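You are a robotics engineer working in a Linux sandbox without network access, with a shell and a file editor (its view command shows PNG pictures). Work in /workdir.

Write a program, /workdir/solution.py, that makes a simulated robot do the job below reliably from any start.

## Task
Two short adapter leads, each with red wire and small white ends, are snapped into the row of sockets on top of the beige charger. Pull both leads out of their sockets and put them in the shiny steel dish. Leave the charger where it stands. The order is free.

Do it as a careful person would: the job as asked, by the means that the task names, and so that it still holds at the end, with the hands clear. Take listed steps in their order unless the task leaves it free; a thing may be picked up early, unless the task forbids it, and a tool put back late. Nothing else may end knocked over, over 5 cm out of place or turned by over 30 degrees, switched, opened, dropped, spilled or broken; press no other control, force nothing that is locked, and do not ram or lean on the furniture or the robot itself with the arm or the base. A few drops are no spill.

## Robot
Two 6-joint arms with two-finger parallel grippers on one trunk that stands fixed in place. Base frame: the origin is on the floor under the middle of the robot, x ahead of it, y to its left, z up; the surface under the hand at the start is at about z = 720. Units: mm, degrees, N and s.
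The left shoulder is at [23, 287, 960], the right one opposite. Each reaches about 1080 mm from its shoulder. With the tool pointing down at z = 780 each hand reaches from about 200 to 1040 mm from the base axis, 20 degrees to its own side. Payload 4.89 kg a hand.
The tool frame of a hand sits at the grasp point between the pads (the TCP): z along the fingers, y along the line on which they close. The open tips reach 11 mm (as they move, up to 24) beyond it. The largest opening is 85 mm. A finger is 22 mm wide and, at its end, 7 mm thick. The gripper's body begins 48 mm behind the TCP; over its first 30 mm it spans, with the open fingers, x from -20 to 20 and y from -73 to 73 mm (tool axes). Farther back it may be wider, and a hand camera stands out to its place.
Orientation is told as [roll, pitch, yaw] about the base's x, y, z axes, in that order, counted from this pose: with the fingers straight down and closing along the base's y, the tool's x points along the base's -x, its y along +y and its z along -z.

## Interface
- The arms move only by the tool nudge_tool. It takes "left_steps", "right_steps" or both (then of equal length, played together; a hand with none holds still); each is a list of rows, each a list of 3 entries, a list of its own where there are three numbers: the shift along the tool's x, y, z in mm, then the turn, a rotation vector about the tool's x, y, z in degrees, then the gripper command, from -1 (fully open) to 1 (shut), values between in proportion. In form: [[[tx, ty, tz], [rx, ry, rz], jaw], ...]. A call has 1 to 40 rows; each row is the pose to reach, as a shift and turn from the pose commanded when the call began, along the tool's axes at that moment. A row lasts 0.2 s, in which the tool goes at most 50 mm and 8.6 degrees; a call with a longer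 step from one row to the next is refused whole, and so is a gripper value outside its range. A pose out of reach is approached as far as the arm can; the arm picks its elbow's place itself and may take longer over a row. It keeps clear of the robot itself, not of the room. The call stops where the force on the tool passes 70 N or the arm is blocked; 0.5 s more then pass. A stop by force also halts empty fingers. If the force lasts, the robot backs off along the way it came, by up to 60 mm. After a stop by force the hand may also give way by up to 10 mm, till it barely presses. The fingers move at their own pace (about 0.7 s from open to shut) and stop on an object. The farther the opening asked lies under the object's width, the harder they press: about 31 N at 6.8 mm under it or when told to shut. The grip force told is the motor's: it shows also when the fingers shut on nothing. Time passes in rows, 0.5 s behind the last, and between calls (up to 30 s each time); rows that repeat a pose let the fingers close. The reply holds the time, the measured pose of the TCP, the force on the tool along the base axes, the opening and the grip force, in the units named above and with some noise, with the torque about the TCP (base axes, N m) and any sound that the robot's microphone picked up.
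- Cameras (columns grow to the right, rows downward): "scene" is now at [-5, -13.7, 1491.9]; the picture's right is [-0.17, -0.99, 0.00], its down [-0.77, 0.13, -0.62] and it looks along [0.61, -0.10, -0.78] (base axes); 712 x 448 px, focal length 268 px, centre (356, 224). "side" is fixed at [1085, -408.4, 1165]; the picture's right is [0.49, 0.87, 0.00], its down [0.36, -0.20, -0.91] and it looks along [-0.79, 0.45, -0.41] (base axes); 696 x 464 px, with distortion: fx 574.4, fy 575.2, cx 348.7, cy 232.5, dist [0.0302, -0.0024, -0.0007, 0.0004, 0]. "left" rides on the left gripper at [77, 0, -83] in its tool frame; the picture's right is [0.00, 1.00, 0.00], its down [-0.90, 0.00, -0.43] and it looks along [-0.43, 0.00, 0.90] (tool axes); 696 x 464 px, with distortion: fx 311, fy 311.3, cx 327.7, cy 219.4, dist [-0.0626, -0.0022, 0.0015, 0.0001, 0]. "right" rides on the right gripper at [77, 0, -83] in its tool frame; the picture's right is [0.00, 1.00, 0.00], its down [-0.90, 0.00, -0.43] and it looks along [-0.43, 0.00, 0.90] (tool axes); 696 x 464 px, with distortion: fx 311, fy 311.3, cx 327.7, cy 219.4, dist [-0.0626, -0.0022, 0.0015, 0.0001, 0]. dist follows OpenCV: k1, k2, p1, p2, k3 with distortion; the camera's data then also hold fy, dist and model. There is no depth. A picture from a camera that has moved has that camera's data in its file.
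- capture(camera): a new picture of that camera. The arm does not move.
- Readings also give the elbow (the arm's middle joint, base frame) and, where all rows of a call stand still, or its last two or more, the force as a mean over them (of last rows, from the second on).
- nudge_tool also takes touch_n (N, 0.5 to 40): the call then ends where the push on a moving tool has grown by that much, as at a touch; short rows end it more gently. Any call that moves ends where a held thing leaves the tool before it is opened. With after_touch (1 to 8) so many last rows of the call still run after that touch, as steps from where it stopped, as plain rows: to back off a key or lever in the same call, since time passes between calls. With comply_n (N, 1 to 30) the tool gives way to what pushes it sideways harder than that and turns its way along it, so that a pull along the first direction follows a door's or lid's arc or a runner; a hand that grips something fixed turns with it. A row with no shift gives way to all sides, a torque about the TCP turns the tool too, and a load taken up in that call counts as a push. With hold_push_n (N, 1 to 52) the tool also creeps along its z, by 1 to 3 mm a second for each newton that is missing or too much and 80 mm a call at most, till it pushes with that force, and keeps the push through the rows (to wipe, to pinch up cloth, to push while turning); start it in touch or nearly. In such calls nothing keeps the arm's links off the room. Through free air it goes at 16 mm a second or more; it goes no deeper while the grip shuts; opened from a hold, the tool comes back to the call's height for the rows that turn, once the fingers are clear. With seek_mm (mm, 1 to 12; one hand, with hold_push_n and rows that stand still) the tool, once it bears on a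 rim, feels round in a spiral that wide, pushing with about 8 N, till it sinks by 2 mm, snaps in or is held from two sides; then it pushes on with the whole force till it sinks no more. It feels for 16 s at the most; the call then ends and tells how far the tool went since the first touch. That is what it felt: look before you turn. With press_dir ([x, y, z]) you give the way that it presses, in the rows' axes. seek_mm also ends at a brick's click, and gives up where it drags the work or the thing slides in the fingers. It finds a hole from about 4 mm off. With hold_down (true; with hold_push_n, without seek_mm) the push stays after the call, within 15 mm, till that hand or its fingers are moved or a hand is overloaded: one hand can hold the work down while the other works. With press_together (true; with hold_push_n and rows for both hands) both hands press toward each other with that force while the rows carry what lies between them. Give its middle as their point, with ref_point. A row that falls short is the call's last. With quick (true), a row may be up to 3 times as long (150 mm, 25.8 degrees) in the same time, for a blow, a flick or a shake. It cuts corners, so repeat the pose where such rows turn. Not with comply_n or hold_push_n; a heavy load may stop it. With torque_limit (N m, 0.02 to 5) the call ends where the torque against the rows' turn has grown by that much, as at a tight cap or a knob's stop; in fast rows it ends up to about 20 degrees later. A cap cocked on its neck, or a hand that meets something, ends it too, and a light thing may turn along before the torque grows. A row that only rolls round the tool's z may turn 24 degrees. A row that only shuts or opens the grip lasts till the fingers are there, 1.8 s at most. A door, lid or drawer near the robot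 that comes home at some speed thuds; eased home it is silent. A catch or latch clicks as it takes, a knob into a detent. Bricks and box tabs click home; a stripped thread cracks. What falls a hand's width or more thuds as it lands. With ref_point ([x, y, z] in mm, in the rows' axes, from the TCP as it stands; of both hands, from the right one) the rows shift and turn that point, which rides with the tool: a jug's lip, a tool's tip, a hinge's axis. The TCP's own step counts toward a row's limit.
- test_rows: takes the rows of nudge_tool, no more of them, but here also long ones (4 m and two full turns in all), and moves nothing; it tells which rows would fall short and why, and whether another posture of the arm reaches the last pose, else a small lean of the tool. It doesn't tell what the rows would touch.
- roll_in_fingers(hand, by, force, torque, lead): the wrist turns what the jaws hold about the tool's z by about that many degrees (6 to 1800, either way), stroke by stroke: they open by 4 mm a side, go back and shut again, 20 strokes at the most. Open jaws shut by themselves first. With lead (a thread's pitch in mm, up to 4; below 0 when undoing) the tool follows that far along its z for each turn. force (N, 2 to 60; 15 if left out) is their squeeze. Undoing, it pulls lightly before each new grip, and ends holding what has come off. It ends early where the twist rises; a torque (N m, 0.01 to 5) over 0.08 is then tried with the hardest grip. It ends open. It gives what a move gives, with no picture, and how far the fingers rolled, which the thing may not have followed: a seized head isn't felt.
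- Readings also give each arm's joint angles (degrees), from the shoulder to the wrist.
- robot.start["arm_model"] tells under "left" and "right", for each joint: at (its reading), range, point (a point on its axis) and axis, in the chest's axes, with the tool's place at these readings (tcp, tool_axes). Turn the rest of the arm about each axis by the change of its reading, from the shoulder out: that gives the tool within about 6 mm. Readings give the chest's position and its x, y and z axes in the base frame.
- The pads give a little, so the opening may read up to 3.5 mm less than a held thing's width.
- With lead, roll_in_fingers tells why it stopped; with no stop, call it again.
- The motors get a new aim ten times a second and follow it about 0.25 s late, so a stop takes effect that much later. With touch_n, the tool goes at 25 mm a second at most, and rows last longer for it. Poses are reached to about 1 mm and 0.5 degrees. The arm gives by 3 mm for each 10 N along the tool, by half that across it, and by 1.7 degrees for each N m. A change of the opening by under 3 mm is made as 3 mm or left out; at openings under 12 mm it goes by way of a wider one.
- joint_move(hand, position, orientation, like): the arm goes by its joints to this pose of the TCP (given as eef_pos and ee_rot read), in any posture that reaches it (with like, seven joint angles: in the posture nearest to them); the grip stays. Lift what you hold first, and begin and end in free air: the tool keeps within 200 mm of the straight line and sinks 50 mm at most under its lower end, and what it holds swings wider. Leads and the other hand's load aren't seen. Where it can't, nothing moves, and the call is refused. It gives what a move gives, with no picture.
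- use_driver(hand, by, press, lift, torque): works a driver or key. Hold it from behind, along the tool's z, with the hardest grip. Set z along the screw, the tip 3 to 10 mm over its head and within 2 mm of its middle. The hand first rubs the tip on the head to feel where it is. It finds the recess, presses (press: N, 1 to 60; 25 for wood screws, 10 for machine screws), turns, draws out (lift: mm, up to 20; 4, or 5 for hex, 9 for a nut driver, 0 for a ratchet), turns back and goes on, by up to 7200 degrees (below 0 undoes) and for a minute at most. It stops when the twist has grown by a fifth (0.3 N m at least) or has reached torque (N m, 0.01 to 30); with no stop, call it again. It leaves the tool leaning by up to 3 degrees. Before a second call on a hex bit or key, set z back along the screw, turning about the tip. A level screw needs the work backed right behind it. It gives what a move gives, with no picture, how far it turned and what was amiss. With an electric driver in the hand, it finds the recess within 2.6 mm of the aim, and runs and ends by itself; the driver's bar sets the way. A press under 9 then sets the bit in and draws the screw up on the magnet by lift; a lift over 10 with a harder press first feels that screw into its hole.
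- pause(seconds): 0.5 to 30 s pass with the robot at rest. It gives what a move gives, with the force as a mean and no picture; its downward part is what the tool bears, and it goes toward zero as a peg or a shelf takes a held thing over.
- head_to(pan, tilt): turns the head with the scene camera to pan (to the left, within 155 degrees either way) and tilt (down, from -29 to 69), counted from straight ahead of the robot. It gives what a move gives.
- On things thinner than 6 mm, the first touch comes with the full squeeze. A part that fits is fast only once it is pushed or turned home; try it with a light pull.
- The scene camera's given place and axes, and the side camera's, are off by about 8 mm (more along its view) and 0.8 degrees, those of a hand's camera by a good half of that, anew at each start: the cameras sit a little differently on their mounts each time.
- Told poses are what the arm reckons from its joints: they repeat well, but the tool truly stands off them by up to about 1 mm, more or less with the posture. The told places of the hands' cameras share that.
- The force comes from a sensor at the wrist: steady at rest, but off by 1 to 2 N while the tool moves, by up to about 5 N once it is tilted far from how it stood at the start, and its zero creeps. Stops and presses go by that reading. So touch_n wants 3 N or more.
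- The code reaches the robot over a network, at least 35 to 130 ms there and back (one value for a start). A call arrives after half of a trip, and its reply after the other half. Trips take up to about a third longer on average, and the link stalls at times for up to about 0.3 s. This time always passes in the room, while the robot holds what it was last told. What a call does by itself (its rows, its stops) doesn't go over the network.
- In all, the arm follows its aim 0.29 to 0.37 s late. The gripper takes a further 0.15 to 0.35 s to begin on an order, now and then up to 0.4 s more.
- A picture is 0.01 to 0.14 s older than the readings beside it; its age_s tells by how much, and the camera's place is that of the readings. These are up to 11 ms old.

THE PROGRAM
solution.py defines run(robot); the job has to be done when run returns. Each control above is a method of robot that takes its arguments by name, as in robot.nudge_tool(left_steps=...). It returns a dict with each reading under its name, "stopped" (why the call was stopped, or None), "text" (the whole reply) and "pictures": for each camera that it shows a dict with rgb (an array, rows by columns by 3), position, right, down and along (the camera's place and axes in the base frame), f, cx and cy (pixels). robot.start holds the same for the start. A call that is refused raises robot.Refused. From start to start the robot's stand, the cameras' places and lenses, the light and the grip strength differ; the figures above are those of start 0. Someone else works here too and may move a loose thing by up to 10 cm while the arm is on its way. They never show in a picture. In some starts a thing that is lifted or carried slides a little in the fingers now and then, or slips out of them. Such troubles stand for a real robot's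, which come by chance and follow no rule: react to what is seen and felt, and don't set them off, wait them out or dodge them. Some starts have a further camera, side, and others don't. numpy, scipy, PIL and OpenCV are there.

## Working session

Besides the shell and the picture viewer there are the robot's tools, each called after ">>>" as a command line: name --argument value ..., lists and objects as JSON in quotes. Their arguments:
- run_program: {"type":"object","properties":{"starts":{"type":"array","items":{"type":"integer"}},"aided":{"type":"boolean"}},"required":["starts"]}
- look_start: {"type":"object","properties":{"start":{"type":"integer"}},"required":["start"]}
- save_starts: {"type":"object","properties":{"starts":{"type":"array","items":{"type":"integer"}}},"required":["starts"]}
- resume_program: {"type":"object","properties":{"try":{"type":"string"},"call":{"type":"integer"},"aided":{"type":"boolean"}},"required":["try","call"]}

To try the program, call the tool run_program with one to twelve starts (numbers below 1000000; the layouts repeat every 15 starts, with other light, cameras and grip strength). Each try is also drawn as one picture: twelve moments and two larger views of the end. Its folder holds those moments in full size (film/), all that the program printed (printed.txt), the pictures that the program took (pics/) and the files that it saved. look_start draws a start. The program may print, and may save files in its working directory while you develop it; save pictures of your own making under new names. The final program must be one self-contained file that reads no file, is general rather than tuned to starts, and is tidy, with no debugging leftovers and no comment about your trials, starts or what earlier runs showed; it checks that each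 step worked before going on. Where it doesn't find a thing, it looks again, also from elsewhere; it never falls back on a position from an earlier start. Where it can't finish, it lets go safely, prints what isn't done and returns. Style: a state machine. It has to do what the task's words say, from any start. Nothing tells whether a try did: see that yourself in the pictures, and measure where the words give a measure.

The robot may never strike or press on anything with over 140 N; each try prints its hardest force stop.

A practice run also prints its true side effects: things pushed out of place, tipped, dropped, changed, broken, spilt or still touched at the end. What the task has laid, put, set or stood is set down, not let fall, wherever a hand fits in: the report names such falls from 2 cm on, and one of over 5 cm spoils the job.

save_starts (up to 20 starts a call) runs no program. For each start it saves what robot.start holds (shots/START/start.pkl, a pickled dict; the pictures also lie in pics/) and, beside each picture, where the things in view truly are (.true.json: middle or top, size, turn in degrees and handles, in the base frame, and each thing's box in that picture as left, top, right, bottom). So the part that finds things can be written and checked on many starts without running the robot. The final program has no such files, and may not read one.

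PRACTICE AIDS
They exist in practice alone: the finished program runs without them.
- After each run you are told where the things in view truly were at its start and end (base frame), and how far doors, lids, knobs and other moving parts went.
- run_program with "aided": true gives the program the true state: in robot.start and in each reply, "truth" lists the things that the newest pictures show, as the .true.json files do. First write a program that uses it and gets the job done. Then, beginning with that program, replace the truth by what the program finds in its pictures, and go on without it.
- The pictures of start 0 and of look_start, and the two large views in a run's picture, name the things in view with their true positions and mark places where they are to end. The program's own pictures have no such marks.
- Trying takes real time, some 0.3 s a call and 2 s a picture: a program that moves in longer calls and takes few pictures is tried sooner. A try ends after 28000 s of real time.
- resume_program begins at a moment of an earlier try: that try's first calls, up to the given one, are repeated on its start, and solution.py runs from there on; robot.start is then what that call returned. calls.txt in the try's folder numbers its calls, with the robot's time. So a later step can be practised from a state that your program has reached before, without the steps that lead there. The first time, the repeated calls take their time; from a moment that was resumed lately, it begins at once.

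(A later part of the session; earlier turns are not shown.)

>>> run_program --starts '[1,2,18,19]' --aided true

```text
start 1: the program ran to its end; ended at 395 s after 202 calls; force stops 0; side effects: none; picture: runs/020_start1/film.png
truly, at the start (base frame, mm): red adapter lead middle [446.0, 139.0, 758.0], turned -90.0 degrees; steel parts dish middle [605.0, -135.0, 741.0], turned -90.0 degrees; red adapter lead middle [446.0, 197.0, 756.0], turned -90.0 degrees; hex key middle [600.0, -280.0, 722.0], turned 0.0 degrees; cross screwdriver middle [655.0, -380.0, 735.0], turned -92.0 degrees; grey wash bowl middle [763.0, -185.0, 747.0], turned -90.0 degrees; battery box catch middle [777.0, -415.0, 799.0], turned to 0.0 degrees (shut 0.0, open 90.0); blue battery lead middle [673.0, 438.0, 728.0]; blue flight battery middle [601.0, 428.0, 733.0], turned 3.0 degrees; green battery lead middle [674.0, 366.0, 728.0]; nut driver middle [700.0, -385.0, 735.0], turned -87.0 degrees; green flight battery middle [601.0, 362.0, 733.0], turned -2.0 degrees; blue battery plug middle [737.0, 436.0, 724.0], turned -100.0 degrees; pliers middle [567.0, -432.0, 728.0], turned -85.0 degrees; green battery plug middle [737.0, 358.0, 724.0], turned -105.0 degrees; power supply plug middle [713.0, 491.0, 724.0], turned -164.0 degrees
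truly, at the end (base frame, mm): red adapter lead middle [592.0, -159.0, 737.0], turned -179.0 degrees; steel parts dish middle [605.0, -135.0, 741.0], turned -90.0 degrees; red adapter lead middle [611.0, -117.0, 737.0], turned -31.0 degrees; pliers middle [567.0, -432.0, 728.0], turned -85.0 degrees; blue flight battery middle [601.0, 428.0, 733.0], turned 3.0 degrees; green flight battery middle [601.0, 362.0, 733.0], turned -2.0 degrees; sponge middle [585.0, 550.0, 736.0]; orange flight battery middle [601.0, 298.0, 733.0], turned 1.0 degrees; mug middle [585.0, 660.0, 767.0], turned 30.0 degrees; blue battery lead middle [673.0, 438.0, 728.0]; purple flight battery middle [601.0, 232.0, 733.0], turned -4.0 degrees; blue lens cloth middle [558.0, -852.0, 881.0], its own corners [[457.0, -772.0, 882.0], [476.0, -948.0, 881.0], [653.0, -930.0, 882.0], [634.0, -754.0, 881.0]], 100% lying open; cross screwdriver middle [655.0, -380.0, 735.0], turned -92.0 degrees; green battery lead middle [674.0, 366.0, 728.0]; nut driver middle [700.0, -385.0, 735.0], turned -87.0 degrees; beige six-port charger middle [470.0, 150.0, 733.0], turned -90.0 degrees
truly, parts that move: battery box catch turns from 0 (shut) to 90 (open) degrees: 0 at the start, 0 to 0 on the way, 0 at the end; power station switch turns from -18 (shut) to 18 (open) degrees: -18 at the start, -18 to -18 on the way, -18 at the end; six-port charger store key slides from 0 (shut) to 2 (open) mm: -0 at the start, -0 to -0 on the way, -0 at the end; six-port charger port three slides from 0 (shut) to 0 (open) mm: -0 at the start, -0 to -0 on the way, -0 at the end; six-port charger port five slides from 0 (shut) to 0 (open) mm: -0 at the start, -0 to -0 on the way, -0 at the end; six-port charger port two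 slides from 0 (shut) to 0 (open) mm: -0 at the start, -0 to -0 on the way, -0 at the end; six-port charger port six slides from 0 (shut) to 0 (open) mm: -0 at the start, -0 to -0 on the way, -0 at the end; six-port charger power inlet slides from 0 (shut) to 0 (open) mm: -0 at the start, -0 to -0 on the way, -0 at the end
SURV INSP COUN INSP STRA HOLD PULL CARR COUN SEAR PICK INSP SEAR PICK CARR COUN SEAR PICK CARR COUN SEAR PICK CARR SET_ COUN INSP STRA HOLD PULL CARR SET_ COUN BACK 395.4
Both leads lie in the steel dish.

start 2: the program ran to its end; ended at 346 s after 185 calls; force stops 0; side effects: none; picture: runs/020_start2/film.png
truly, at the start (base frame, mm): red adapter lead middle [446.0, 89.0, 758.0], turned -90.0 degrees; steel parts dish middle [605.0, -185.0, 741.0], turned -90.0 degrees; red adapter lead middle [446.0, 147.0, 756.0], turned -90.0 degrees; green flight battery middle [601.0, 312.0, 733.0], turned -2.0 degrees; orange flight battery middle [601.0, 248.0, 733.0], turned 1.0 degrees; blue flight battery middle [601.0, 378.0, 733.0], turned 3.0 degrees; purple flight battery middle [601.0, 182.0, 733.0], turned -4.0 degrees; green battery lead middle [674.0, 316.0, 728.0]; orange battery lead middle [681.0, 256.0, 728.0]; hex key middle [600.0, -330.0, 722.0], turned 0.0 degrees; grey wash bowl middle [763.0, -235.0, 747.0], turned -90.0 degrees; blue battery lead middle [673.0, 388.0, 728.0]; purple battery lead middle [681.0, 183.0, 728.0]; green battery plug middle [737.0, 308.0, 724.0], turned -105.0 degrees; battery box catch middle [777.0, -465.0, 799.0], turned to 0.0 degrees (shut 0.0, open 90.0); cross screwdriver middle [655.0, -430.0, 735.0], turned -92.0 degrees
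truly, at the end (base frame, mm): red adapter lead middle [602.0, -265.0, 737.0], turned 179.0 degrees; steel parts dish middle [592.0, -239.0, 741.0], turned -91.0 degrees; red adapter lead middle [584.0, -210.0, 737.0], turned 149.0 degrees; pliers middle [567.0, -482.0, 728.0], turned -85.0 degrees; sponge middle [585.0, 500.0, 736.0]; blue flight battery middle [601.0, 378.0, 733.0], turned 3.0 degrees; mug middle [585.0, 610.0, 767.0], turned 30.0 degrees; green flight battery middle [601.0, 312.0, 733.0], turned -2.0 degrees; cross screwdriver middle [655.0, -430.0, 735.0], turned -92.0 degrees; orange flight battery middle [601.0, 248.0, 733.0], turned 1.0 degrees; hex key middle [600.0, -330.0, 722.0], turned 0.0 degrees; blue battery lead middle [673.0, 388.0, 728.0]; nut driver middle [700.0, -435.0, 735.0], turned -87.0 degrees; green battery lead middle [674.0, 316.0, 728.0]; battery box catch middle [777.0, -465.0, 799.0], turned to 0.0 degrees (shut 0.0, open 90.0); power supply plug middle [712.0, 441.0, 724.0], turned -164.0 degrees
truly, parts that move: battery box catch turns from 0 (shut) to 90 (open) degrees: 0 at the start, 0 to 0 on the way, 0 at the end; six-port charger power inlet slides from 0 (shut) to 0 (open) mm: -0 at the start, -0 to -0 on the way, -0 at the end; kitchen scale tare button slides from 0 (shut) to 2 (open) mm: -0 at the start, -0 to -0 on the way, -0 at the end; six-port charger store key slides from 0 (shut) to 2 (open) mm: -0 at the start, -0 to -0 on the way, -0 at the end; six-port charger charge key slides from 0 (shut) to 2 (open) mm: -0 at the start, -0 to -0 on the way, -0 at the end; six-port charger port three slides from 0 (shut) to 0 (open) mm: -0 at the start, -0 to -0 on the way, -0 at the end; six-port charger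 port two slides from 0 (shut) to 0 (open) mm: -0 at the start, -0 to -0 on the way, -0 at the end; six-port charger port five slides from 0 (shut) to 0 (open) mm: -0 at the start, -0 to -0 on the way, -0 at the end
SURV INSP COUN INSP STRA HOLD PULL CARR COUN SEAR PICK CARR COUN SEAR PICK CARR COUN SEAR PICK CARR SET_ COUN INSP STRA HOLD PULL CARR SET_ COUN BACK 345.7
Both leads lie in the steel dish.

start 18: the program ran to its end; ended at 333 s after 188 calls; force stops 0; side effects: none; picture: runs/020_start18/film.png
truly, at the start (base frame, mm): red adapter lead middle [396.0, 39.0, 758.0], turned -90.0 degrees; steel parts dish middle [555.0, -235.0, 741.0], turned -90.0 degrees; red adapter lead middle [396.0, 97.0, 756.0], turned -90.0 degrees; battery box catch middle [727.0, -515.0, 799.0], turned to 0.0 degrees (shut 0.0, open 90.0); orange battery lead middle [631.0, 206.0, 728.0]; green battery lead middle [624.0, 266.0, 728.0]; orange flight battery middle [551.0, 198.0, 733.0], turned 1.0 degrees; green flight battery middle [551.0, 262.0, 733.0], turned -2.0 degrees; cross screwdriver middle [605.0, -480.0, 735.0], turned -92.0 degrees; green battery plug middle [687.0, 258.0, 724.0], turned -105.0 degrees; orange battery plug middle [694.0, 201.0, 724.0], turned -102.0 degrees; purple battery lead middle [631.0, 133.0, 728.0]; nut driver middle [650.0, -485.0, 735.0], turned -87.0 degrees; hex key middle [550.0, -380.0, 722.0], turned 0.0 degrees; blue battery lead middle [623.0, 338.0, 728.0]; purple flight battery middle [551.0, 132.0, 733.0], turned -4.0 degrees
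truly, at the end (base frame, mm): red adapter lead middle [566.0, -260.0, 737.0], turned -180.0 degrees; steel parts dish middle [555.0, -235.0, 741.0], turned -90.0 degrees; red adapter lead middle [546.0, -205.0, 737.0], turned 149.0 degrees; pliers middle [517.0, -532.0, 728.0], turned -85.0 degrees; sponge middle [535.0, 450.0, 736.0]; mug middle [535.0, 560.0, 767.0], turned 30.0 degrees; blue flight battery middle [551.0, 328.0, 733.0], turned 3.0 degrees; cross screwdriver middle [605.0, -480.0, 735.0], turned -92.0 degrees; hex key middle [550.0, -380.0, 722.0], turned 0.0 degrees; green flight battery middle [551.0, 262.0, 733.0], turned -2.0 degrees; water bottle middle [535.0, 680.0, 826.0], turned -90.0 degrees; nut driver middle [650.0, -485.0, 735.0], turned -87.0 degrees; battery box catch middle [727.0, -515.0, 799.0], turned to 0.0 degrees (shut 0.0, open 90.0); blue battery lead middle [623.0, 338.0, 728.0]; power supply plug middle [662.0, 391.0, 724.0], turned -164.0 degrees; orange flight battery middle [551.0, 198.0, 733.0], turned 1.0 degrees
truly, parts that move: battery box catch turns from 0 (shut) to 90 (open) degrees: 0 at the start, 0 to 0 on the way, 0 at the end; six-port charger store key slides from 0 (shut) to 2 (open) mm: -0 at the start, -0 to -0 on the way, -0 at the end; six-port charger charge key slides from 0 (shut) to 2 (open) mm: -0 at the start, -0 to -0 on the way, -0 at the end; six-port charger port three slides from 0 (shut) to 0 (open) mm: -0 at the start, -0 to -0 on the way, -0 at the end; six-port charger port two slides from 0 (shut) to 0 (open) mm: -0 at the start, -0 to -0 on the way, -0 at the end; six-port charger port five slides from 0 (shut) to 0 (open) mm: -0 at the start, -0 to -0 on the way, -0 at the end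; six-port charger port six slides from 0 (shut) to 0 (open) mm: -0 at the start, -0 to -0 on the way, -0 at the end; six-port charger power inlet slides from 0 (shut) to 0 (open) mm: -0 at the start, -0 to -0 on the way, -0 at the end
SURV INSP COUN INSP STRA HOLD PULL CARR COUN SEAR PICK CARR COUN SEAR PICK CARR COUN SEAR PICK CARR SET_ COUN INSP STRA HOLD PULL CARR SET_ COUN BACK 332.9
Both leads lie in the steel dish.

start 19: the program ran to its end; ended at 350 s after 188 calls; force stops 0; side effects: none; picture: runs/020_start19/film.png
truly, at the start (base frame, mm): red adapter lead middle [446.0, 139.0, 758.0], turned -90.0 degrees; steel parts dish middle [605.0, -135.0, 741.0], turned -90.0 degrees; red adapter lead middle [446.0, 197.0, 756.0], turned -90.0 degrees; kitchen scale tare button middle [581.0, -1.0, 739.0], slid to -0.0 (shut 0.0, open 2.0); kitchen scale middle [670.0, 50.0, 729.0], turned -93.0 degrees; green flight battery middle [601.0, 362.0, 733.0], turned -2.0 degrees; orange flight battery middle [601.0, 298.0, 733.0], turned 1.0 degrees; blue flight battery middle [601.0, 428.0, 733.0], turned 3.0 degrees; six-port charger power inlet middle [470.0, 92.0, 732.0], slid to -0.0 (shut 0.0, open 0.0); six-port charger port six middle [455.0, 105.0, 746.0], slid to -0.0 (shut 0.0, open 0.0); green battery lead middle [674.0, 366.0, 728.0]; orange battery lead middle [681.0, 306.0, 728.0]; hex key middle [600.0, -280.0, 722.0], turned 0.0 degrees; blue battery lead middle [673.0, 438.0, 728.0]; grey wash bowl middle [763.0, -185.0, 747.0], turned -90.0 degrees; six-port charger port five middle [455.0, 123.0, 746.0], slid to -0.0 (shut 0.0, open 0.0)
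truly, at the end (base frame, mm): red adapter lead middle [634.0, -175.0, 737.0], turned 179.0 degrees; steel parts dish middle [623.0, -151.0, 741.0], turned -65.0 degrees; red adapter lead middle [612.0, -119.0, 737.0], turned 148.0 degrees; pliers middle [567.0, -432.0, 728.0], turned -85.0 degrees; blue flight battery middle [601.0, 428.0, 733.0], turned 3.0 degrees; green flight battery middle [601.0, 362.0, 733.0], turned -2.0 degrees; sponge middle [585.0, 550.0, 736.0]; orange flight battery middle [601.0, 298.0, 733.0], turned 1.0 degrees; mug middle [585.0, 660.0, 767.0], turned 30.0 degrees; blue battery lead middle [673.0, 438.0, 728.0]; purple flight battery middle [601.0, 232.0, 733.0], turned -4.0 degrees; blue lens cloth middle [558.0, -852.0, 881.0], its own corners [[457.0, -772.0, 882.0], [476.0, -948.0, 881.0], [653.0, -930.0, 882.0], [634.0, -754.0, 881.0]], 100% lying open; cross screwdriver middle [655.0, -380.0, 735.0], turned -92.0 degrees; green battery lead middle [674.0, 366.0, 728.0]; nut driver middle [700.0, -385.0, 735.0], turned -87.0 degrees; lid middle [585.0, 780.0, 930.0], turned -90.0 degrees
truly, parts that move: kitchen scale tare button slides from 0 (shut) to 2 (open) mm: -0 at the start, -0 to -0 on the way, -0 at the end; six-port charger power inlet slides from 0 (shut) to 0 (open) mm: -0 at the start, -0 to -0 on the way, -0 at the end; six-port charger port six slides from 0 (shut) to 0 (open) mm: -0 at the start, -0 to -0 on the way, -0 at the end; six-port charger port five slides from 0 (shut) to 0 (open) mm: -0 at the start, -0 to -0 on the way, -0 at the end; six-port charger port three slides from 0 (shut) to 0 (open) mm: -0 at the start, -0 to -0 on the way, -0 at the end; six-port charger port two slides from 0 (shut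) to 0 (open) mm: -0 at the start, -0 to -0 on the way, -0 at the end; six-port charger store key slides from 0 (shut) to 2 (open) mm: -0 at the start, -0 to -0 on the way, -0 at the end; six-port charger charge key slides from 0 (shut) to 2 (open) mm: -0 at the start, -0 to -0 on the way, -0 at the end
SURV INSP COUN INSP STRA HOLD PULL CARR COUN SEAR PICK CARR COUN SEAR PICK CARR COUN SEAR PICK CARR SET_ COUN INSP STRA HOLD PULL CARR SET_ COUN BACK 349.9
Both leads lie in the steel dish.
```

```bash
cd /workdir && ls && cat mk.sh && wc -l src/*.py && for r in 020_start1 020_start2 020_start18 020_start19; do echo == $r; grep -o "'steel', [^)]*" runs/$r/out.txt | uniq -c | head -20; done; ls runs | tail -20
```

```text
aided1.py
aided2.py
avg.py
build.py
crop.py
dev_tail.py
grid.py
lg.py
lib.py
mk.sh
mks.sh
mont.py
picks.py
pics
raw.py
res.py
runs
scen.py
shots
show.py
slide.py
solution.py
src
start0
summ.py
t1.py
t10.py
t11.py
t12.py
t13.py
t14.py
t2.py
t3.py
t4.py
t5.py
t6.py
t7.py
t8.py
t9.py
v
vis.py
cat src/[a-z]_*.py > build.py
if [ "$1" = dev ]; then cat build.py > solution.py; sed "s/%DROPS%/${2:-0}/" dev_tail.py >> solution.py; fi
if [ "$1" = final ]; then cp build.py solution.py; fi
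   51 src/a_head.py
  115 src/b_geom.py
  102 src/c_charger.py
   35 src/d_dish.py
   78 src/e_leads.py
  101 src/f_arms.py
  496 src/g_job.py
  978 total
== 020_start1
     45 'steel', [605.0, -135.0, 741.0], -90.0, 0
== 020_start2
     11 'steel', [605.0, -185.0, 741.0], -90.0, 0
     32 'steel', [592.0, -239.0, 741.0], -91.0, 0
== 020_start18
     43 'steel', [555.0, -235.0, 741.0], -90.0, 0
== 020_start19
     31 'steel', [605.0, -135.0, 741.0], -90.0, 0
     12 'steel', [623.0, -151.0, 741.0], -65.0, 0
014_start0
014_start10
014_start11
015_start10
016_start10
017_start20
017_start21
017_start22
017_start23
018_start12
018_start13
018_start14
018_start15
018_start16
018_start17
019_start12
020_start1
020_start18
020_start19
020_start2
```

```bash
cd /workdir && cat src/a_head.py src/b_geom.py src/f_arms.py
```

```text
"""Pull both adapter leads out of the charger and lay them in the steel dish.

One hand holds the charger down while the other draws a lead straight up, carries
it low along the robot's side of the bench and sets it down in the dish.  A lead
that slips out of the fingers is looked for and picked up again.  Things are found
in pictures that are redrawn as seen from straight above.  Units: mm, degrees, N.
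"""
import math
from collections import Counter, namedtuple
from enum import Enum, auto

import cv2
import numpy as np
from scipy import ndimage
from scipy.optimize import least_squares
from scipy.spatial.transform import Rotation

BENCH_Z = 720.0
WORK_CENTRE, WORK_SPAN = (550.0, 0.0), 420.0    # the part of the bench that the hands reach

# The charger in its own frame: u along the row of sockets, v toward the display.
CHARGER_HALF_U, CHARGER_HALF_V = 59.0, 29.0
CHARGER_TOP = BENCH_Z + 26.0
SOCKETS_U, SOCKETS_V = (45.0, 27.0, 9.0, -9.0, -27.0, -45.0), -14.7
KEYS_U, KEYS_V = (22.0, 42.0), 15.0
MARKS_U, MARKS_V = np.array([-50.0, 50.0]), np.array([12.0, 12.0])    # the ends of its dark panel

DISH_RIM_R, DISH_RIM_Z = 73.0, BENCH_Z + 42.0
DISH_FLOOR_R, DISH_FLOOR_Z = 59.5, BENCH_Z + 10.0

LEAD_COUNT = 2
PLUGGED_WIRE_Z = CHARGER_TOP + 17.0
PLUGGED_TOP_Z = CHARGER_TOP + 21.0
LYING_WIRE_HEIGHT = 4.0
LONGEST_HANG = 22.0         # below the fingertips, of a lead that was hooked over an edge
LONGEST_WIRE = 24.0         # from end to end, as one lead's wire may show in a picture
GRIP_FROM_SOCKET = 13.0     # toward the free end, which the pads then cover with room to spare

TIP = 24.0                  # how far the nearly shut fingertips reach beyond the TCP
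PAD_HALF_WIDTH, PAD_THICKNESS = 11.0, 7.0
WIDE, NARROW, SHUT = 85.0, 22.0, 0.0
CAMERA_BEHIND = 77.0
MOUNT_DOUBT = np.array([3.0, 3.0, 7.0, 0.4, 0.4, 0.4])    # of a hand camera's place and turn
PARKING = {"left": (430.0, 430.0), "right": (450.0, -520.0)}
PARKING_Z, TRAVEL_Z, CLOSE_LOOK_Z = 1000.0, 900.0, 815.0

TOUCH_N, SNAG_N, HOLD_N, PULL_LIMIT_N = 4.0, 7.0, 25.0, 22.0
PULL_RISE = 14.0
HOLD_TILT, HOLD_FROM_SOCKET = 55.0, 43.0
LANE_Z = BENCH_Z + 24.0 + TIP               # carrying height: a lead that slips hardly bounces
OVER_RIM_Z = DISH_RIM_Z + 8.0 + TIP


# ---------------------------------------------------------------- geometry

def direction(angle):
    """Level unit vector at this angle from the base's x axis."""
    return np.array([math.cos(math.radians(angle)), math.sin(math.radians(angle))])


def angle_of(vector):
    return math.degrees(math.atan2(vector[1], vector[0]))


def distance(a, b):
    return np.linalg.norm(np.subtract(a, b), axis=-1)


def jaw_yaw(angle):
    """The yaw nearest to straight ahead at which the jaws lie along this angle."""
    return (angle + 90) % 180 - 90


def tool_axes(roll, pitch, yaw):
    turn = Rotation.from_euler("xyz", [roll, pitch, yaw], degrees=True)
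    return turn.as_matrix() @ np.diag([-1.0, 1.0, -1.0])


class Frame(namedtuple("Frame", "x y yaw")):
    """A level frame whose v axis points along yaw and whose u axis lies to the left of it."""

    @property
    def centre(self):
        return np.array([self.x, self.y])

    def point(self, u, v):
        return (self.centre + np.multiply.outer(v, direction(self.yaw))
                + np.multiply.outer(u, direction(self.yaw + 90)))

    def local(self, xy):
        offset = np.asarray(xy) - self.centre
        return offset @ direction(self.yaw + 90), offset @ direction(self.yaw)


def grid(half_u, half_v, step):
    """u (along columns) and v (along rows) of the cells of a grid round the origin."""
    columns, rows = round(half_u / step), round(half_v / step)
    return np.meshgrid(np.arange(-columns, columns + 1) * step, np.arange(-rows, rows + 1) * step)


def outside_charger(charger, xy):
    """How far level points lie outside the charger's outline; below 0 inside it."""
    u, v = charger.local(xy)
    return np.maximum(np.abs(u) - CHARGER_HALF_U, np.abs(v) - CHARGER_HALF_V)


# ---------------------------------------------------------------- pictures

class View:
    """A picture with its camera; mount is the camera's shift and turn from its told place."""

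    def __init__(self, picture, mount=None):
        mount = np.zeros(6) if mount is None else mount
        axes = np.array([picture["right"], picture["down"], picture["along"]], float).T
        self.picture = picture
        self.position = np.array(picture["position"], float) + axes @ mount[:3]
        self.axes = axes @ Rotation.from_rotvec(mount[3:], degrees=True).as_matrix()

    def pixels(self, xy, z):
        """Columns and rows at which level points at height z show; negative if out of sight."""
        picture = self.picture
        ray = (xy - self.position[:2]) @ self.axes[:2] + (z - self.position[2]) * self.axes[2]
        depth = np.maximum(ray[..., 2], 1e-3)
        x, y = ray[..., 0] / depth, ray[..., 1] / depth
        r2 = x * x + y * y
        k1, k2, p1, p2, k3 = picture.get("dist", np.zeros(5))
        radial = 1 + r2 * (k1 + r2 * (k2 + r2 * k3))
        across = x * radial + 2 * p1 * x * y + p2 * (r2 + 2 * x * x)
        down = y * radial + p1 * (r2 + 2 * y * y) + 2 * p2 * x * y
        pixels = np.stack([picture["f"] * across + picture["cx"],
                           picture.get("fy", picture["f"]) * down + picture["cy"]], -1)
        return np.where((r2 < 3.5)[..., None], pixels, -9.0)

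    def sight_line(self, xy, z):
        """The line of sight through a point, as a function from height to level place."""
        drift = (self.position[:2] - xy) / (self.position[2] - z)
        return lambda height: xy + drift * (height - z)


class Plan:
    """What a view shows of the level plane at height z, redrawn from straight above."""

    def __init__(self, view, frame, z, half_u, half_v, step):
        self.step = step
        self.u, self.v = grid(half_u, half_v, step)
        self.xy = frame.point(self.u, self.v)
        rgb = view.picture["rgb"].astype(np.float32)
        colour_cast = np.median((rgb + 8) / (rgb.mean(-1, keepdims=True) + 8), (0, 1))
        rgb /= colour_cast
        pixels_a_cell = step * view.picture["f"] / distance(view.position, [frame.x, frame.y, z])
        if pixels_a_cell > 1.2:
            rgb = cv2.GaussianBlur(rgb, (0, 0), 0.4 * pixels_a_cell)
        pixels = view.pixels(self.xy, z).astype(np.float32)
        self.seen = np.all((pixels >= 0) & (pixels <= np.array(rgb.shape[1::-1]) - 1), -1)
        self.rgb = cv2.remap(rgb, pixels, None, cv2.INTER_LINEAR)
        self.usual_grey = np.median(rgb)
        self.rgb[~self.seen] = self.usual_grey
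        self.grey = self.rgb.mean(-1)

    def smoothed(self, image, mm):
        return cv2.GaussianBlur(image, (0, 0), mm / self.step)

    def redness(self):
        """About 0.8 on red wire; about 0 on grey, beige, orange and purple."""
        red, green, blue = np.moveaxis(np.log(self.smoothed(self.rgb, 0.4) + 20), -1, 0)
        return red - np.maximum(green, blue) - np.maximum(green - blue, 0)


# ---------------------------------------------------------------- the arms

class Hindered(Exception):
    """A hand did not get where it was sent."""


def other(hand):
    return "right" if hand == "left" else "left"


class Arms:
    """Moves the hands to poses in the base frame and keeps the newest readings."""

    def __init__(self, robot):
        self.robot = robot
        self.readings = robot.start
        self.jaws = {hand: robot.start[f"{hand}_opening"] for hand in PARKING}

    def position(self, hand):
        return np.array(self.readings[f"{hand}_eef_pos"], float)

    def axes(self, hand):
        return tool_axes(*self.readings[f"{hand}_ee_rot"])

    def opening(self, hand):
        return self.readings[f"{hand}_opening"]

    def force(self, hand):
        return np.array(self.readings[f"{hand}_ft_force"], float)

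    def holds_lead(self, hand):
        return self.jaws[hand] == SHUT and 0.6 < self.opening(hand) < 16

    def nudge(self, hand, position, axes=None, opening=None, pace=35.0, rest=1, **guards):
        """One straight move, pace mm a row; returns why it was stopped, or None."""
        if opening is not None:
            self.jaws[hand] = opening
        jaw = float(np.clip(1 - 2 * self.jaws[hand] / WIDE, -1, 1))
        now = self.axes(hand)
        shift = now.T @ (position - self.position(hand))
        turn = np.zeros(3) if axes is None else Rotation.from_matrix(now.T @ axes).as_rotvec(degrees=True)
        count = math.ceil(max(np.linalg.norm(shift) / pace, np.linalg.norm(turn) / 7, 1))
        count = min(count, 40 - rest)
        shares = np.minimum(np.arange(1, count + rest + 1) / count, 1)
        rows = [[(shift * share).tolist(), (turn * share).tolist(), jaw] for share in shares]
        self.readings = self.robot.nudge_tool(**{f"{hand}_steps": rows}, **guards)
        return self.readings["stopped"]

    def reach(self, hand, position, axes=None, opening=None, pace=35.0, within=3.0):
        """Move through free air to a pose."""
        for _ in range(3):
            stopped = self.nudge(hand, position, axes, opening, pace)
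            if stopped and "left the tool" not in stopped:
                raise Hindered(stopped)
            if not stopped and distance(self.position(hand), position) < within:
                return
        if distance(self.position(hand), position) > 3.0:
            raise Hindered(f"the {hand} hand fell short")

    def go(self, hand, xy, z, yaw=0.0, **manner):
        """Move through free air, with the fingers pointing down."""
        self.reach(hand, np.r_[xy, z], tool_axes(0, 0, yaw), **manner)

    def travel(self, hand, xy, z, yaw=0.0):
        """Move an empty hand up, over and down to a place, and open it."""
        here = self.position(hand)
        clear_z = max(z, CLOSE_LOOK_Z if distance(here[:2], xy) < 150 else TRAVEL_Z)
        if here[2] < min(clear_z, TRAVEL_Z) - 10:
            self.reach(hand, np.r_[here[:2], min(clear_z, TRAVEL_Z)])
        if clear_z > z:
            self.go(hand, xy, clear_z, yaw, opening=WIDE)
        self.go(hand, xy, z, yaw, opening=WIDE)
        if self.opening(hand) < WIDE - 5:
            self.set_jaws(hand, WIDE)

    def park(self, hand):
        if distance(self.position(hand), np.r_[PARKING[hand], PARKING_Z]) > 10:
            self.travel(hand, PARKING[hand], PARKING_Z)

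    def lift(self, hand, by, **manner):
        return self.nudge(hand, self.position(hand) + [0, 0, by], **manner)

    def set_jaws(self, hand, opening):
        self.lift(hand, 0, opening=opening, rest=5)

    def feel_down(self, hand, lowest_z):
        """Sink slowly till the hand touches something; returns the TCP's height then, or None."""
        while self.position(hand)[2] > lowest_z + 2:
            depth = min(self.position(hand)[2] - lowest_z, 36)
            stopped = self.lift(hand, -depth, pace=1.0, touch_n=TOUCH_N)
            if stopped and "left the tool" not in stopped:
                return self.position(hand)[2]
        return None

    def press_down(self, hand):
        """Press on what the hand touches and keep pressing; returns whether the force is there."""
        down = self.axes(hand).T @ [0, 0, -1.0]
        self.lift(hand, 0, rest=5, hold_push_n=HOLD_N, press_dir=down.tolist(), hold_down=True)
        return self.force(hand)[2] > 0.6 * HOLD_N
```

```bash
cd /workdir && cat src/g_job.py
```

```text
# ---------------------------------------------------------------- the job

class State(Enum):
    SURVEY = auto()      # find the charger and the dish from afar
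    INSPECT = auto()     # measure the charger closely and see which sockets have leads
    COUNT = auto()       # look into the dish and decide what is left to do
    STRADDLE = auto()    # bring the fingers down on both sides of a plugged lead
    HOLD = auto()        # hold the charger down with the other hand
    PULL = auto()        # grip the lead and draw it out
    CARRY = auto()       # take it over the dish
    SET_DOWN = auto()    # lower it to the dish's floor and let go
    SEARCH = auto()      # look for a lead that was lost
    PICK_UP = auto()     # take it from where it lies
    BACK_OFF = auto()    # get both hands clear after a move was hindered
    DONE = auto()
    GIVE_UP = auto()


MOST_VISITS = {State.SURVEY: 5, State.STRADDLE: 10, State.PICK_UP: 20, State.BACK_OFF: 5}
MOST_VISITS_OTHERWISE = 30


class Job:
    """The state machine: each state has a method of its name that returns the next state."""

    def __init__(self, robot):
        self.robot = robot
        self.arms = Arms(robot)
        self.hand = "left"          # the hand that looks, pulls and carries
        self.mounts = {}            # measured mounts of the hand cameras
        self.charger = None         # its Frame
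        self.dish = None            # its middle
        self.plugged = None         # u of the sockets that still have a lead
        self.in_dish = None         # places of the leads in the dish
        self.holding_down = False
        self.hang = 0.0             # by how much the held lead has to be carried higher
        self.lost_at = None         # where a missing lead was last held
        self.candidate = None       # where a missing lead seems to lie
        self.not_leads = []         # red things that a close look has ruled out
        self.failed_grips = []
        self.vain_searches = 0
        self.visits = Counter()

    def run(self):
        state = State.SURVEY
        while state not in (State.DONE, State.GIVE_UP):
            self.visits[state] += 1
            if self.visits[state] > MOST_VISITS.get(state, MOST_VISITS_OTHERWISE):
                print(f"Too many attempts at {state.name}.")
                break
            try:
                state = getattr(self, state.name.lower())()
            except (Hindered, self.robot.Refused) as trouble:
                print(f"{state.name} was hindered: {trouble}")
                state = State.BACK_OFF
        self.finish(state is State.DONE)

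    # ---- looking

    def view(self, camera):
        return View(self.robot.capture(camera=camera)["pictures"][camera], self.mounts.get(camera))

    def look_at(self, xy, z, yaw=0.0, ahead=25.0):
        """The working hand's view of a place, with the TCP at height z and this far ahead of it."""
        self.arms.park(other(self.hand))
        self.arms.travel(self.hand, xy + ahead * direction(yaw), z, yaw)
        return self.view(self.hand)

    def wide_views(self):
        """Views of the whole bench, from ever other places."""
        if self.visits[State.SURVEY] == 1:
            yield self.view("scene")
        for hand in PARKING:
            self.arms.park(hand)
        if self.visits[State.SURVEY] <= 2:
            for pan in (0, -25, 25):
                self.robot.head_to(pan=pan, tilt=55)
                yield self.view("scene")
        for hand, y in (("left", 0), ("left", 300), ("right", -300)):
            self.arms.park(other(hand))
            self.arms.travel(hand, (WORK_CENTRE[0], y), PARKING_Z)
            yield self.view(hand)

    def measure_charger(self, view):
        """Update the charger's frame from one close view; returns whether it was seen."""
        marks = charger_marks(view, self.charger.centre)
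        if marks is not None:
            self.charger = fit_charger([(view.picture, marks)], self.charger, self.mounts[self.hand])[0]
        return marks is not None

    def view_into_dish(self, yaw):
        """A close view from over the dish, whose place is updated; None if it isn't there."""
        close = True
        for _ in range(4):
            z, span = (845.0, 60) if close else (930.0, 160)
            view = self.look_at(self.dish, z, yaw, ahead=20)
            middle = spot_dish(view, self.dish, span)
            if middle is not None:
                was_at, self.dish = self.dish, middle
                if close and distance(was_at, middle) < 15:
                    return view
            elif not close:
                break
            close = middle is not None
        return None

    def calibrate(self):
        """Measure the charger and the hand camera's mount together, from several turns of the wrist."""
        sightings, mount = [], None
        for z, turn in ((TRAVEL_Z, 0), (CLOSE_LOOK_Z, -50), (CLOSE_LOOK_Z, 50), (CLOSE_LOOK_Z, 0)):
            picture = self.look_at(self.charger.centre, z, jaw_yaw(self.charger.yaw) + turn).picture
            marks = charger_marks(View(picture, mount), self.charger.centre)
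            if marks is not None:
                sightings.append((picture, marks))
                self.charger, mount, miss = fit_charger(sightings, self.charger)
            if not sightings or miss > 1.5:
                return False
        if len(sightings) >= 3:
            self.mounts[self.hand] = mount
        return len(sightings) >= 3

    # ---- states

    def survey(self):
        for view in self.wide_views():
            if self.charger is None:
                self.charger = spot_charger(view, WORK_CENTRE, WORK_SPAN)
            if self.dish is None:
                self.dish = spot_dish(view, WORK_CENTRE, WORK_SPAN)
            if self.charger is not None and self.dish is not None:
                return State.INSPECT
        return State.SURVEY

    def inspect(self):
        if self.hand in self.mounts or self.calibrate():
            for z in (CLOSE_LOOK_Z, TRAVEL_Z, CLOSE_LOOK_Z):
                view = self.look_at(self.charger.centre, z, jaw_yaw(self.charger.yaw))
                was_at = self.charger.centre
                in_place = self.measure_charger(view) and distance(was_at, self.charger.centre) < 15
                if in_place and z == CLOSE_LOOK_Z:
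                    seen = plugged_leads(view, self.charger)
                    self.plugged = [u for u in seen if self.plugged is None or u in self.plugged]
                    return State.COUNT if self.in_dish is None else self.next_task(at_charger=True)
        self.charger = None
        return State.SURVEY

    def count(self):
        self.in_dish = []
        for yaw in (0, 50, -50):
            view = self.view_into_dish(yaw)
            if view is None:
                self.dish = self.in_dish = None
                return State.SURVEY
            self.in_dish = max(self.in_dish, leads_in_dish(view, self.dish), key=len)
            if self.missing() <= 0:
                break
        print(f"{len(self.in_dish)} in the dish, {len(self.plugged)} still plugged in.")
        return self.next_task()

    def missing(self):
        return LEAD_COUNT - len(self.plugged) - len(self.in_dish)

    def next_task(self, at_charger=False):
        if self.missing() > 0 and self.vain_searches < (1 if self.plugged else 3):
            return State.SEARCH
        if not self.plugged:
            return State.GIVE_UP if self.missing() > 0 else State.DONE
        puller = "right" if direction(self.hold_yaw())[1] > 0 else "left"
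        if at_charger and puller == self.hand:
            return State.STRADDLE
        self.hand = puller
        return State.INSPECT

    def straddle(self):
        arms, hand, socket_u = self.arms, self.hand, self.plugged[0]
        view = self.look_at(self.charger.point(socket_u, 0), CLOSE_LOOK_Z, jaw_yaw(self.charger.yaw))
        was_at = self.charger.centre
        if not self.measure_charger(view) or distance(was_at, self.charger.centre) > 5:
            return State.INSPECT
        slant = plugged_leads(view, self.charger).get(socket_u)
        if slant is None:
            return State.INSPECT
        lead = Frame(*self.charger.point(socket_u, SOCKETS_V), self.charger.yaw - slant)
        grip, yaw = lead.point(0, -GRIP_FROM_SOCKET), jaw_yaw(lead.yaw)
        arms.go(hand, grip, PLUGGED_TOP_Z + 8 + TIP, yaw, opening=NARROW, pace=15)
        arms.set_jaws(hand, NARROW)
        between_pads = Plan(self.view(hand), lead, PLUGGED_WIRE_Z - 3, 3.5, 10, 0.5)
        if (between_pads.redness() > 0.25).sum() < 6:
            return State.INSPECT
        arms.go(hand, grip, CHARGER_TOP + 6 + TIP, yaw, pace=8, within=1.0)
        touch_z = arms.feel_down(hand, CHARGER_TOP - 6 + TIP)
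        if touch_z is None or touch_z > CHARGER_TOP + 4 + TIP:
            return State.INSPECT
        arms.lift(hand, 2.2)
        return State.HOLD

    def hold(self):
        arms, holder = self.arms, other(self.hand)
        self.holding_down = True
        upright, aside, near, above = self.hold_path()
        arms.reach(holder, *upright, opening=SHUT)
        arms.reach(holder, *aside)
        arms.reach(holder, *near, pace=20)
        touch_z = arms.feel_down(holder, near[0][2] - above - 6)
        if touch_z is not None and touch_z < near[0][2] - above + 4 and arms.press_down(holder):
            return State.PULL
        self.release_charger()
        return State.INSPECT

    def pull(self):
        arms, hand = self.arms, self.hand
        arms.set_jaws(hand, SHUT)
        self.hang = 0.0
        start = arms.position(hand)
        raised = start + [0, 0, PULL_RISE]
        off_the_top = self.charger.point(self.charger.local(start[:2])[0], -CHARGER_HALF_V - 45)
        moves = (raised, 1.0, PULL_LIMIT_N), (np.r_[off_the_top, raised[2]], 5.0, SNAG_N)
        for target, pace, limit in moves:
            self.lost_at = arms.position(hand)[:2]
            if (not arms.holds_lead(hand) or arms.nudge(hand, target, pace=pace, touch_n=limit)
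                    or not arms.holds_lead(hand) or distance(arms.position(hand), target) > 3):
                print("The lead did not come away in the fingers.")
                arms.set_jaws(hand, NARROW)
                self.release_charger()
                return State.INSPECT
        self.carry_along([(off_the_top, LANE_Z)])
        self.release_charger()
        self.plugged.pop(0)
        return State.CARRY if arms.holds_lead(hand) else self.lost()

    def carry(self):
        from_afar = spot_dish(self.view("scene"), self.dish, 150)
        if from_afar is not None and distance(from_afar, self.dish) > 45:
            self.dish = from_afar
        return State.SET_DOWN if self.carry_along(self.route_to_dish()) else self.lost()

    def set_down(self):
        arms, hand = self.arms, self.hand
        for rise in (0, 30):
            if rise and not self.carry_along([(arms.position(hand)[:2], OVER_RIM_Z + rise)]):
                return self.lost()
            middle = spot_dish(self.view(hand), self.dish, 110)
            if middle is not None:
                break
        else:
            self.let_go()
            self.dish = self.in_dish = None
            return State.SURVEY
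        taken = [place + middle - self.dish for place in self.in_dish]
        self.dish = middle
        spots = [middle + 24 * direction(angle) for angle in range(90, 450, 30)]
        spot = max(spots, key=lambda spot: min((distance(spot, place) for place in taken), default=0))
        if not self.carry_along([(spot, OVER_RIM_Z + rise), (spot, DISH_FLOOR_Z + 14 + TIP)]):
            return self.lost()
        self.let_go()
        return State.COUNT

    def search(self):
        if self.lost_at is None:
            self.lost_at = self.charger.centre
        yaw = (0, 50, -50)[self.vain_searches % 3]
        for place in self.search_places():
            lead = self.loose_lead(self.look_at(place, 870.0, yaw), place, 130)
            if lead is not None:
                self.candidate = lead.middle
                return State.PICK_UP
        print("The lost lead is not in sight.")
        self.vain_searches += 1
        self.not_leads.clear()
        self.failed_grips.clear()
        return State.COUNT

    def pick_up(self):
        arms, hand = self.arms, self.hand
        lead, surface_z = self.measure_candidate()
        misses = sum(distance(grip.centre, self.candidate) < 40 for grip in self.failed_grips)
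        if lead is None or misses >= 4:
            self.not_leads.append(self.candidate)
            return State.SEARCH
        grip = self.best_grip(lead, surface_z)
        self.lost_at = lead.middle
        arms.go(hand, grip.centre, CLOSE_LOOK_Z, grip.yaw, opening=NARROW)
        arms.set_jaws(hand, NARROW)
        touched = arms.nudge(hand, np.r_[grip.centre, surface_z + 12 + TIP], pace=3.0, touch_n=TOUCH_N)
        touch_z = arms.position(hand)[2] if touched else arms.feel_down(hand, BENCH_Z - 6 + TIP)
        # Fingers that rest on the dish's wall must not shut.
        highest = surface_z if distance(grip.centre, self.dish) < DISH_RIM_R + 20 else CHARGER_TOP
        if touch_z is not None and touch_z < highest + 6 + TIP:
            arms.lift(hand, 1.2)
            arms.set_jaws(hand, SHUT)
        if not arms.holds_lead(hand):
            print("The fingers missed the lead.")
            self.failed_grips.append(grip)
            arms.set_jaws(hand, NARROW)
            return State.INSPECT
        self.failed_grips.clear()
        self.vain_searches = 0
        self.hang = float(np.clip(touch_z - TIP - BENCH_Z, 0, LONGEST_HANG))
        return State.CARRY if self.carry_along([(grip.centre, max(touch_z + 8, LANE_Z))]) else self.lost()

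    def back_off(self):
        if self.arms.holds_lead(self.hand):
            self.let_go()
        if self.holding_down:
            self.release_charger()
        self.arms.park(self.hand)
        self.arms.park(other(self.hand))
        self.in_dish = None
        return State.SURVEY if self.charger is None or self.dish is None else State.INSPECT

    def finish(self, done):
        try:
            self.back_off()
        except (Hindered, self.robot.Refused) as trouble:
            print(f"The hands could not be parked: {trouble}")
        if done:
            print("Both leads lie in the steel dish.")
        elif self.plugged is None:
            print("Not done: the charger or the dish was not found; both leads are still plugged in.")
        else:
            print(f"Not done: not both leads were seen in the dish; {len(self.plugged)} still plugged in.")

    # ---- holding the charger

    def hold_side(self):
        """The side of the next lead, in u, that has more room for the holding hand."""
        return -1 if self.plugged[0] > 0 else 1

    def hold_yaw(self):
        return self.charger.yaw + 90 * self.hold_side()

    def hold_path(self):
        """Three poses on the holding hand's way in, and how high the last is over the charger.

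        The hand comes in slanted from the end of the row, clear of the keys and the leads.
        """
        side, above = self.hold_side(), 10.0
        u, v = self.plugged[0] + side * HOLD_FROM_SOCKET, 2.0 - 4.0 * side
        yaw = (self.hold_yaw() + 180) % 360 - 180
        slanted = tool_axes(0, HOLD_TILT, yaw)
        tip_edge = slanted @ [-PAD_HALF_WIDTH, 0, TIP]
        return ((np.r_[self.charger.point(u + side * 200, v), CHARGER_TOP + 130], tool_axes(0, 0, yaw)),
                (np.r_[self.charger.point(u + side * 80, v), CHARGER_TOP + 54] - tip_edge, slanted),
                (np.r_[self.charger.point(u, v), CHARGER_TOP + above] - tip_edge, slanted), above)

    def release_charger(self):
        holder = other(self.hand)
        upright, aside, _, _ = self.hold_path()
        self.holding_down = False
        self.arms.lift(holder, 25, pace=6)
        self.arms.reach(holder, *aside)
        self.arms.reach(holder, *upright)
        self.arms.park(holder)

    # ---- carrying

    def route_to_dish(self):
        """Places and heights that lead round the charger, and over the rim from the robot's side."""
        position = self.arms.position(self.hand)
        here, z = position[:2], position[2] - self.hang
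        gate = self.dish - [DISH_RIM_R + 50, 0]
        route = []
        if outside_charger(self.charger, np.linspace(here, gate)).min() < 25:
            u, v = self.charger.local(here)
            front = -math.copysign(CHARGER_HALF_V + 45, direction(self.charger.yaw)[0])
            end = math.copysign(CHARGER_HALF_U + 30, self.charger.local(gate)[0])
            if v / front < 0.35:
                z = max(z, (PLUGGED_TOP_Z if self.plugged else CHARGER_TOP + 2) + 5 + TIP)
                route.append((here, z))
            route += [(self.charger.point(u, front), z), (self.charger.point(u, front), LANE_Z)]
            here, z = self.charger.point(end, front), LANE_Z
            route.append((here, z))
        if distance(np.linspace(here, gate), self.dish).min() > DISH_RIM_R + 35:
            route += [(gate, z), (gate, OVER_RIM_Z)]
        else:
            route.append((here, OVER_RIM_Z))
        return route + [(self.dish - [15, 0], OVER_RIM_Z)]

    def carry_along(self, route):
        """Take the held lead along places and heights; returns whether it is still held."""
        arms, hand = self.arms, self.hand
        for xy, z in route:
            start, target = arms.position(hand), np.r_[xy, z + self.hang]
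            level = distance(start[:2], xy) > 30
            if distance(start, target) < 3:
                continue
            stopped = arms.nudge(hand, target, tool_axes(0, 0, 0) if level else None, pace=20 if level else 8)
            self.lost_at = arms.position(hand)[:2]
            if not arms.holds_lead(hand):
                return False
            snagged = distance(arms.position(hand), target) > 5 or np.linalg.norm(arms.force(hand)) > SNAG_N
            if stopped or snagged:
                raise Hindered(stopped or f"the {hand} hand met something")
        return True

    def let_go(self):
        """Lower the held lead till it touches what is under it, and open the fingers."""
        self.arms.feel_down(self.hand, BENCH_Z - 4 + TIP)
        self.arms.set_jaws(self.hand, NARROW + 4)
        self.arms.lift(self.hand, 40, pace=10)

    # ---- getting a lost lead back

    def lost(self):
        print("The lead slipped out of the fingers.")
        self.arms.set_jaws(self.hand, NARROW)
        self.vain_searches = 0
        return State.COUNT if distance(self.lost_at, self.dish) < DISH_RIM_R + 20 else State.SEARCH

    def search_places(self):
        """Where to look: round the loss first, then along the whole way."""
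        spread = 70 + 50 * self.vain_searches
        places = [self.lost_at] + [self.lost_at + spread * direction(angle) for angle in (180, 90, 270, 0)]
        front = np.array([-90.0, 0.0])
        places += [*np.linspace(self.dish + front, self.charger.centre + front, 3), self.charger.centre]
        return np.clip(places, [270, -450], [850, 400])

    def loose_lead(self, view, near, span):
        """A lead in this view that is neither in the dish nor in a socket; None if there is none."""
        plugged_wires = [self.charger.point(u, SOCKETS_V - 4) for u in self.plugged]
        for lead in lying_leads(view, near, span, BENCH_Z):
            sight = view.sight_line(lead.middle, BENCH_Z + LYING_WIRE_HEIGHT)
            if outside_charger(self.charger, sight(CHARGER_TOP + LYING_WIRE_HEIGHT)) < 0:
                ends_wanted = 0     # white hardly shows on beige
            elif distance(lead.middle, self.lost_at) < 150:
                ends_wanted = 1     # the other may be hidden
            else:
                ends_wanted = 2     # a battery's own short lead has one
            if (len(lead.ends) >= ends_wanted and distance(sight(DISH_RIM_Z), self.dish) > DISH_RIM_R - 8
                    and all(distance(sight(PLUGGED_WIRE_Z), place) > 9 for place in plugged_wires)
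                    and all(distance(lead.middle, place) > 15 for place in self.not_leads)):
                return lead
        return None

    def measure_candidate(self):
        """The candidate as close views show it: a Lying and the height it lies at; else two Nones."""
        sightings = []
        for yaw, ahead in ((0, 0), (0, CAMERA_BEHIND - 12), (50, 10), (-50, 10)):
            view = self.look_at(self.candidate, CLOSE_LOOK_Z + 10, yaw, ahead)
            if not sightings and outside_charger(self.charger, self.candidate) < 40:
                self.measure_charger(view)
            lead = self.loose_lead(view, self.candidate, 45)
            if lead is not None:
                sightings.append((view, view.sight_line(lead.middle, BENCH_Z + LYING_WIRE_HEIGHT)))
            if len(sightings) == 2:
                break
        if not sightings:
            return None, None
        (_, first), (view, last) = sightings[0], sightings[-1]
        wire_z = min(BENCH_Z + LYING_WIRE_HEIGHT + np.arange(44), key=lambda z: distance(first(z), last(z)))
        if outside_charger(self.charger, last(CHARGER_TOP + LYING_WIRE_HEIGHT)) < 0:
            surface_z = CHARGER_TOP
        elif wire_z > CHARGER_TOP and distance(last(DISH_RIM_Z), self.dish) < DISH_RIM_R + 10:
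            surface_z = DISH_RIM_Z
        elif distance(last(DISH_RIM_Z), self.dish) < DISH_RIM_R:
            return None, None
        elif wire_z < BENCH_Z + 14 or distance(last(wire_z), self.dish) < DISH_RIM_R + 20:
            surface_z = BENCH_Z
        else:
            surface_z = wire_z - LYING_WIRE_HEIGHT
        leads = lying_leads(view, last(surface_z + LYING_WIRE_HEIGHT), 10, surface_z)
        return (leads[0], surface_z) if leads else (None, None)

    def best_grip(self, lead, surface_z):
        """The Frame of a grip across the lead's larger end that keeps the fingers off other things."""
        if surface_z == DISH_RIM_Z:    # the fingers shut along the rim, and so can't take hold of it
            return Frame(*lead.middle, jaw_yaw(angle_of(lead.middle - self.dish)))
        along = np.linspace(-PAD_HALF_WIDTH, PAD_HALF_WIDTH, 7)
        across = np.linspace(-1, 1, 9) * (NARROW / 2 + PAD_THICKNESS)
        pads_u, pads_v = np.meshgrid(across, along)
        raised = [self.charger.point(u, KEYS_V) for u in KEYS_U]
        raised += [self.charger.point(u, SOCKETS_V - v) for u in self.plugged for v in (0, 8, 16)]

        def grip_of(turn, shift):
            return Frame(*(lead.grip + shift * direction(lead.yaw + turn)), jaw_yaw(lead.yaw + turn))

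        def cost(turn, shift):
            grip = grip_of(turn, shift)
            pads = grip.point(pads_u, pads_v)
            gaps = [distance(grip.point(1.5 * pads_u, pads_v), self.dish).min() - DISH_RIM_R - 2]
            gaps += [distance(pads, place).min() - 5 for place in raised]
            gaps += [distance(pads, small_end).min() - 2 for small_end in lead.ends[1:]]
            if surface_z != CHARGER_TOP:
                gaps.append(outside_charger(self.charger, pads).min())
            repeats = sum(distance(grip.centre, old.centre) < 6 and abs(jaw_yaw(grip.yaw - old.yaw)) < 15
                          for old in self.failed_grips)
            return abs(turn) / 10 + abs(shift - 2) / 2 + 3 * max(2 - min(gaps), 0) + 4 * repeats

        choices = [(turn, shift) for turn in range(-90, 90, 10) for shift in range(-12, 13, 2)]
        return grip_of(*min(choices, key=lambda choice: cost(*choice)))


def run(robot):
    Job(robot).run()
```

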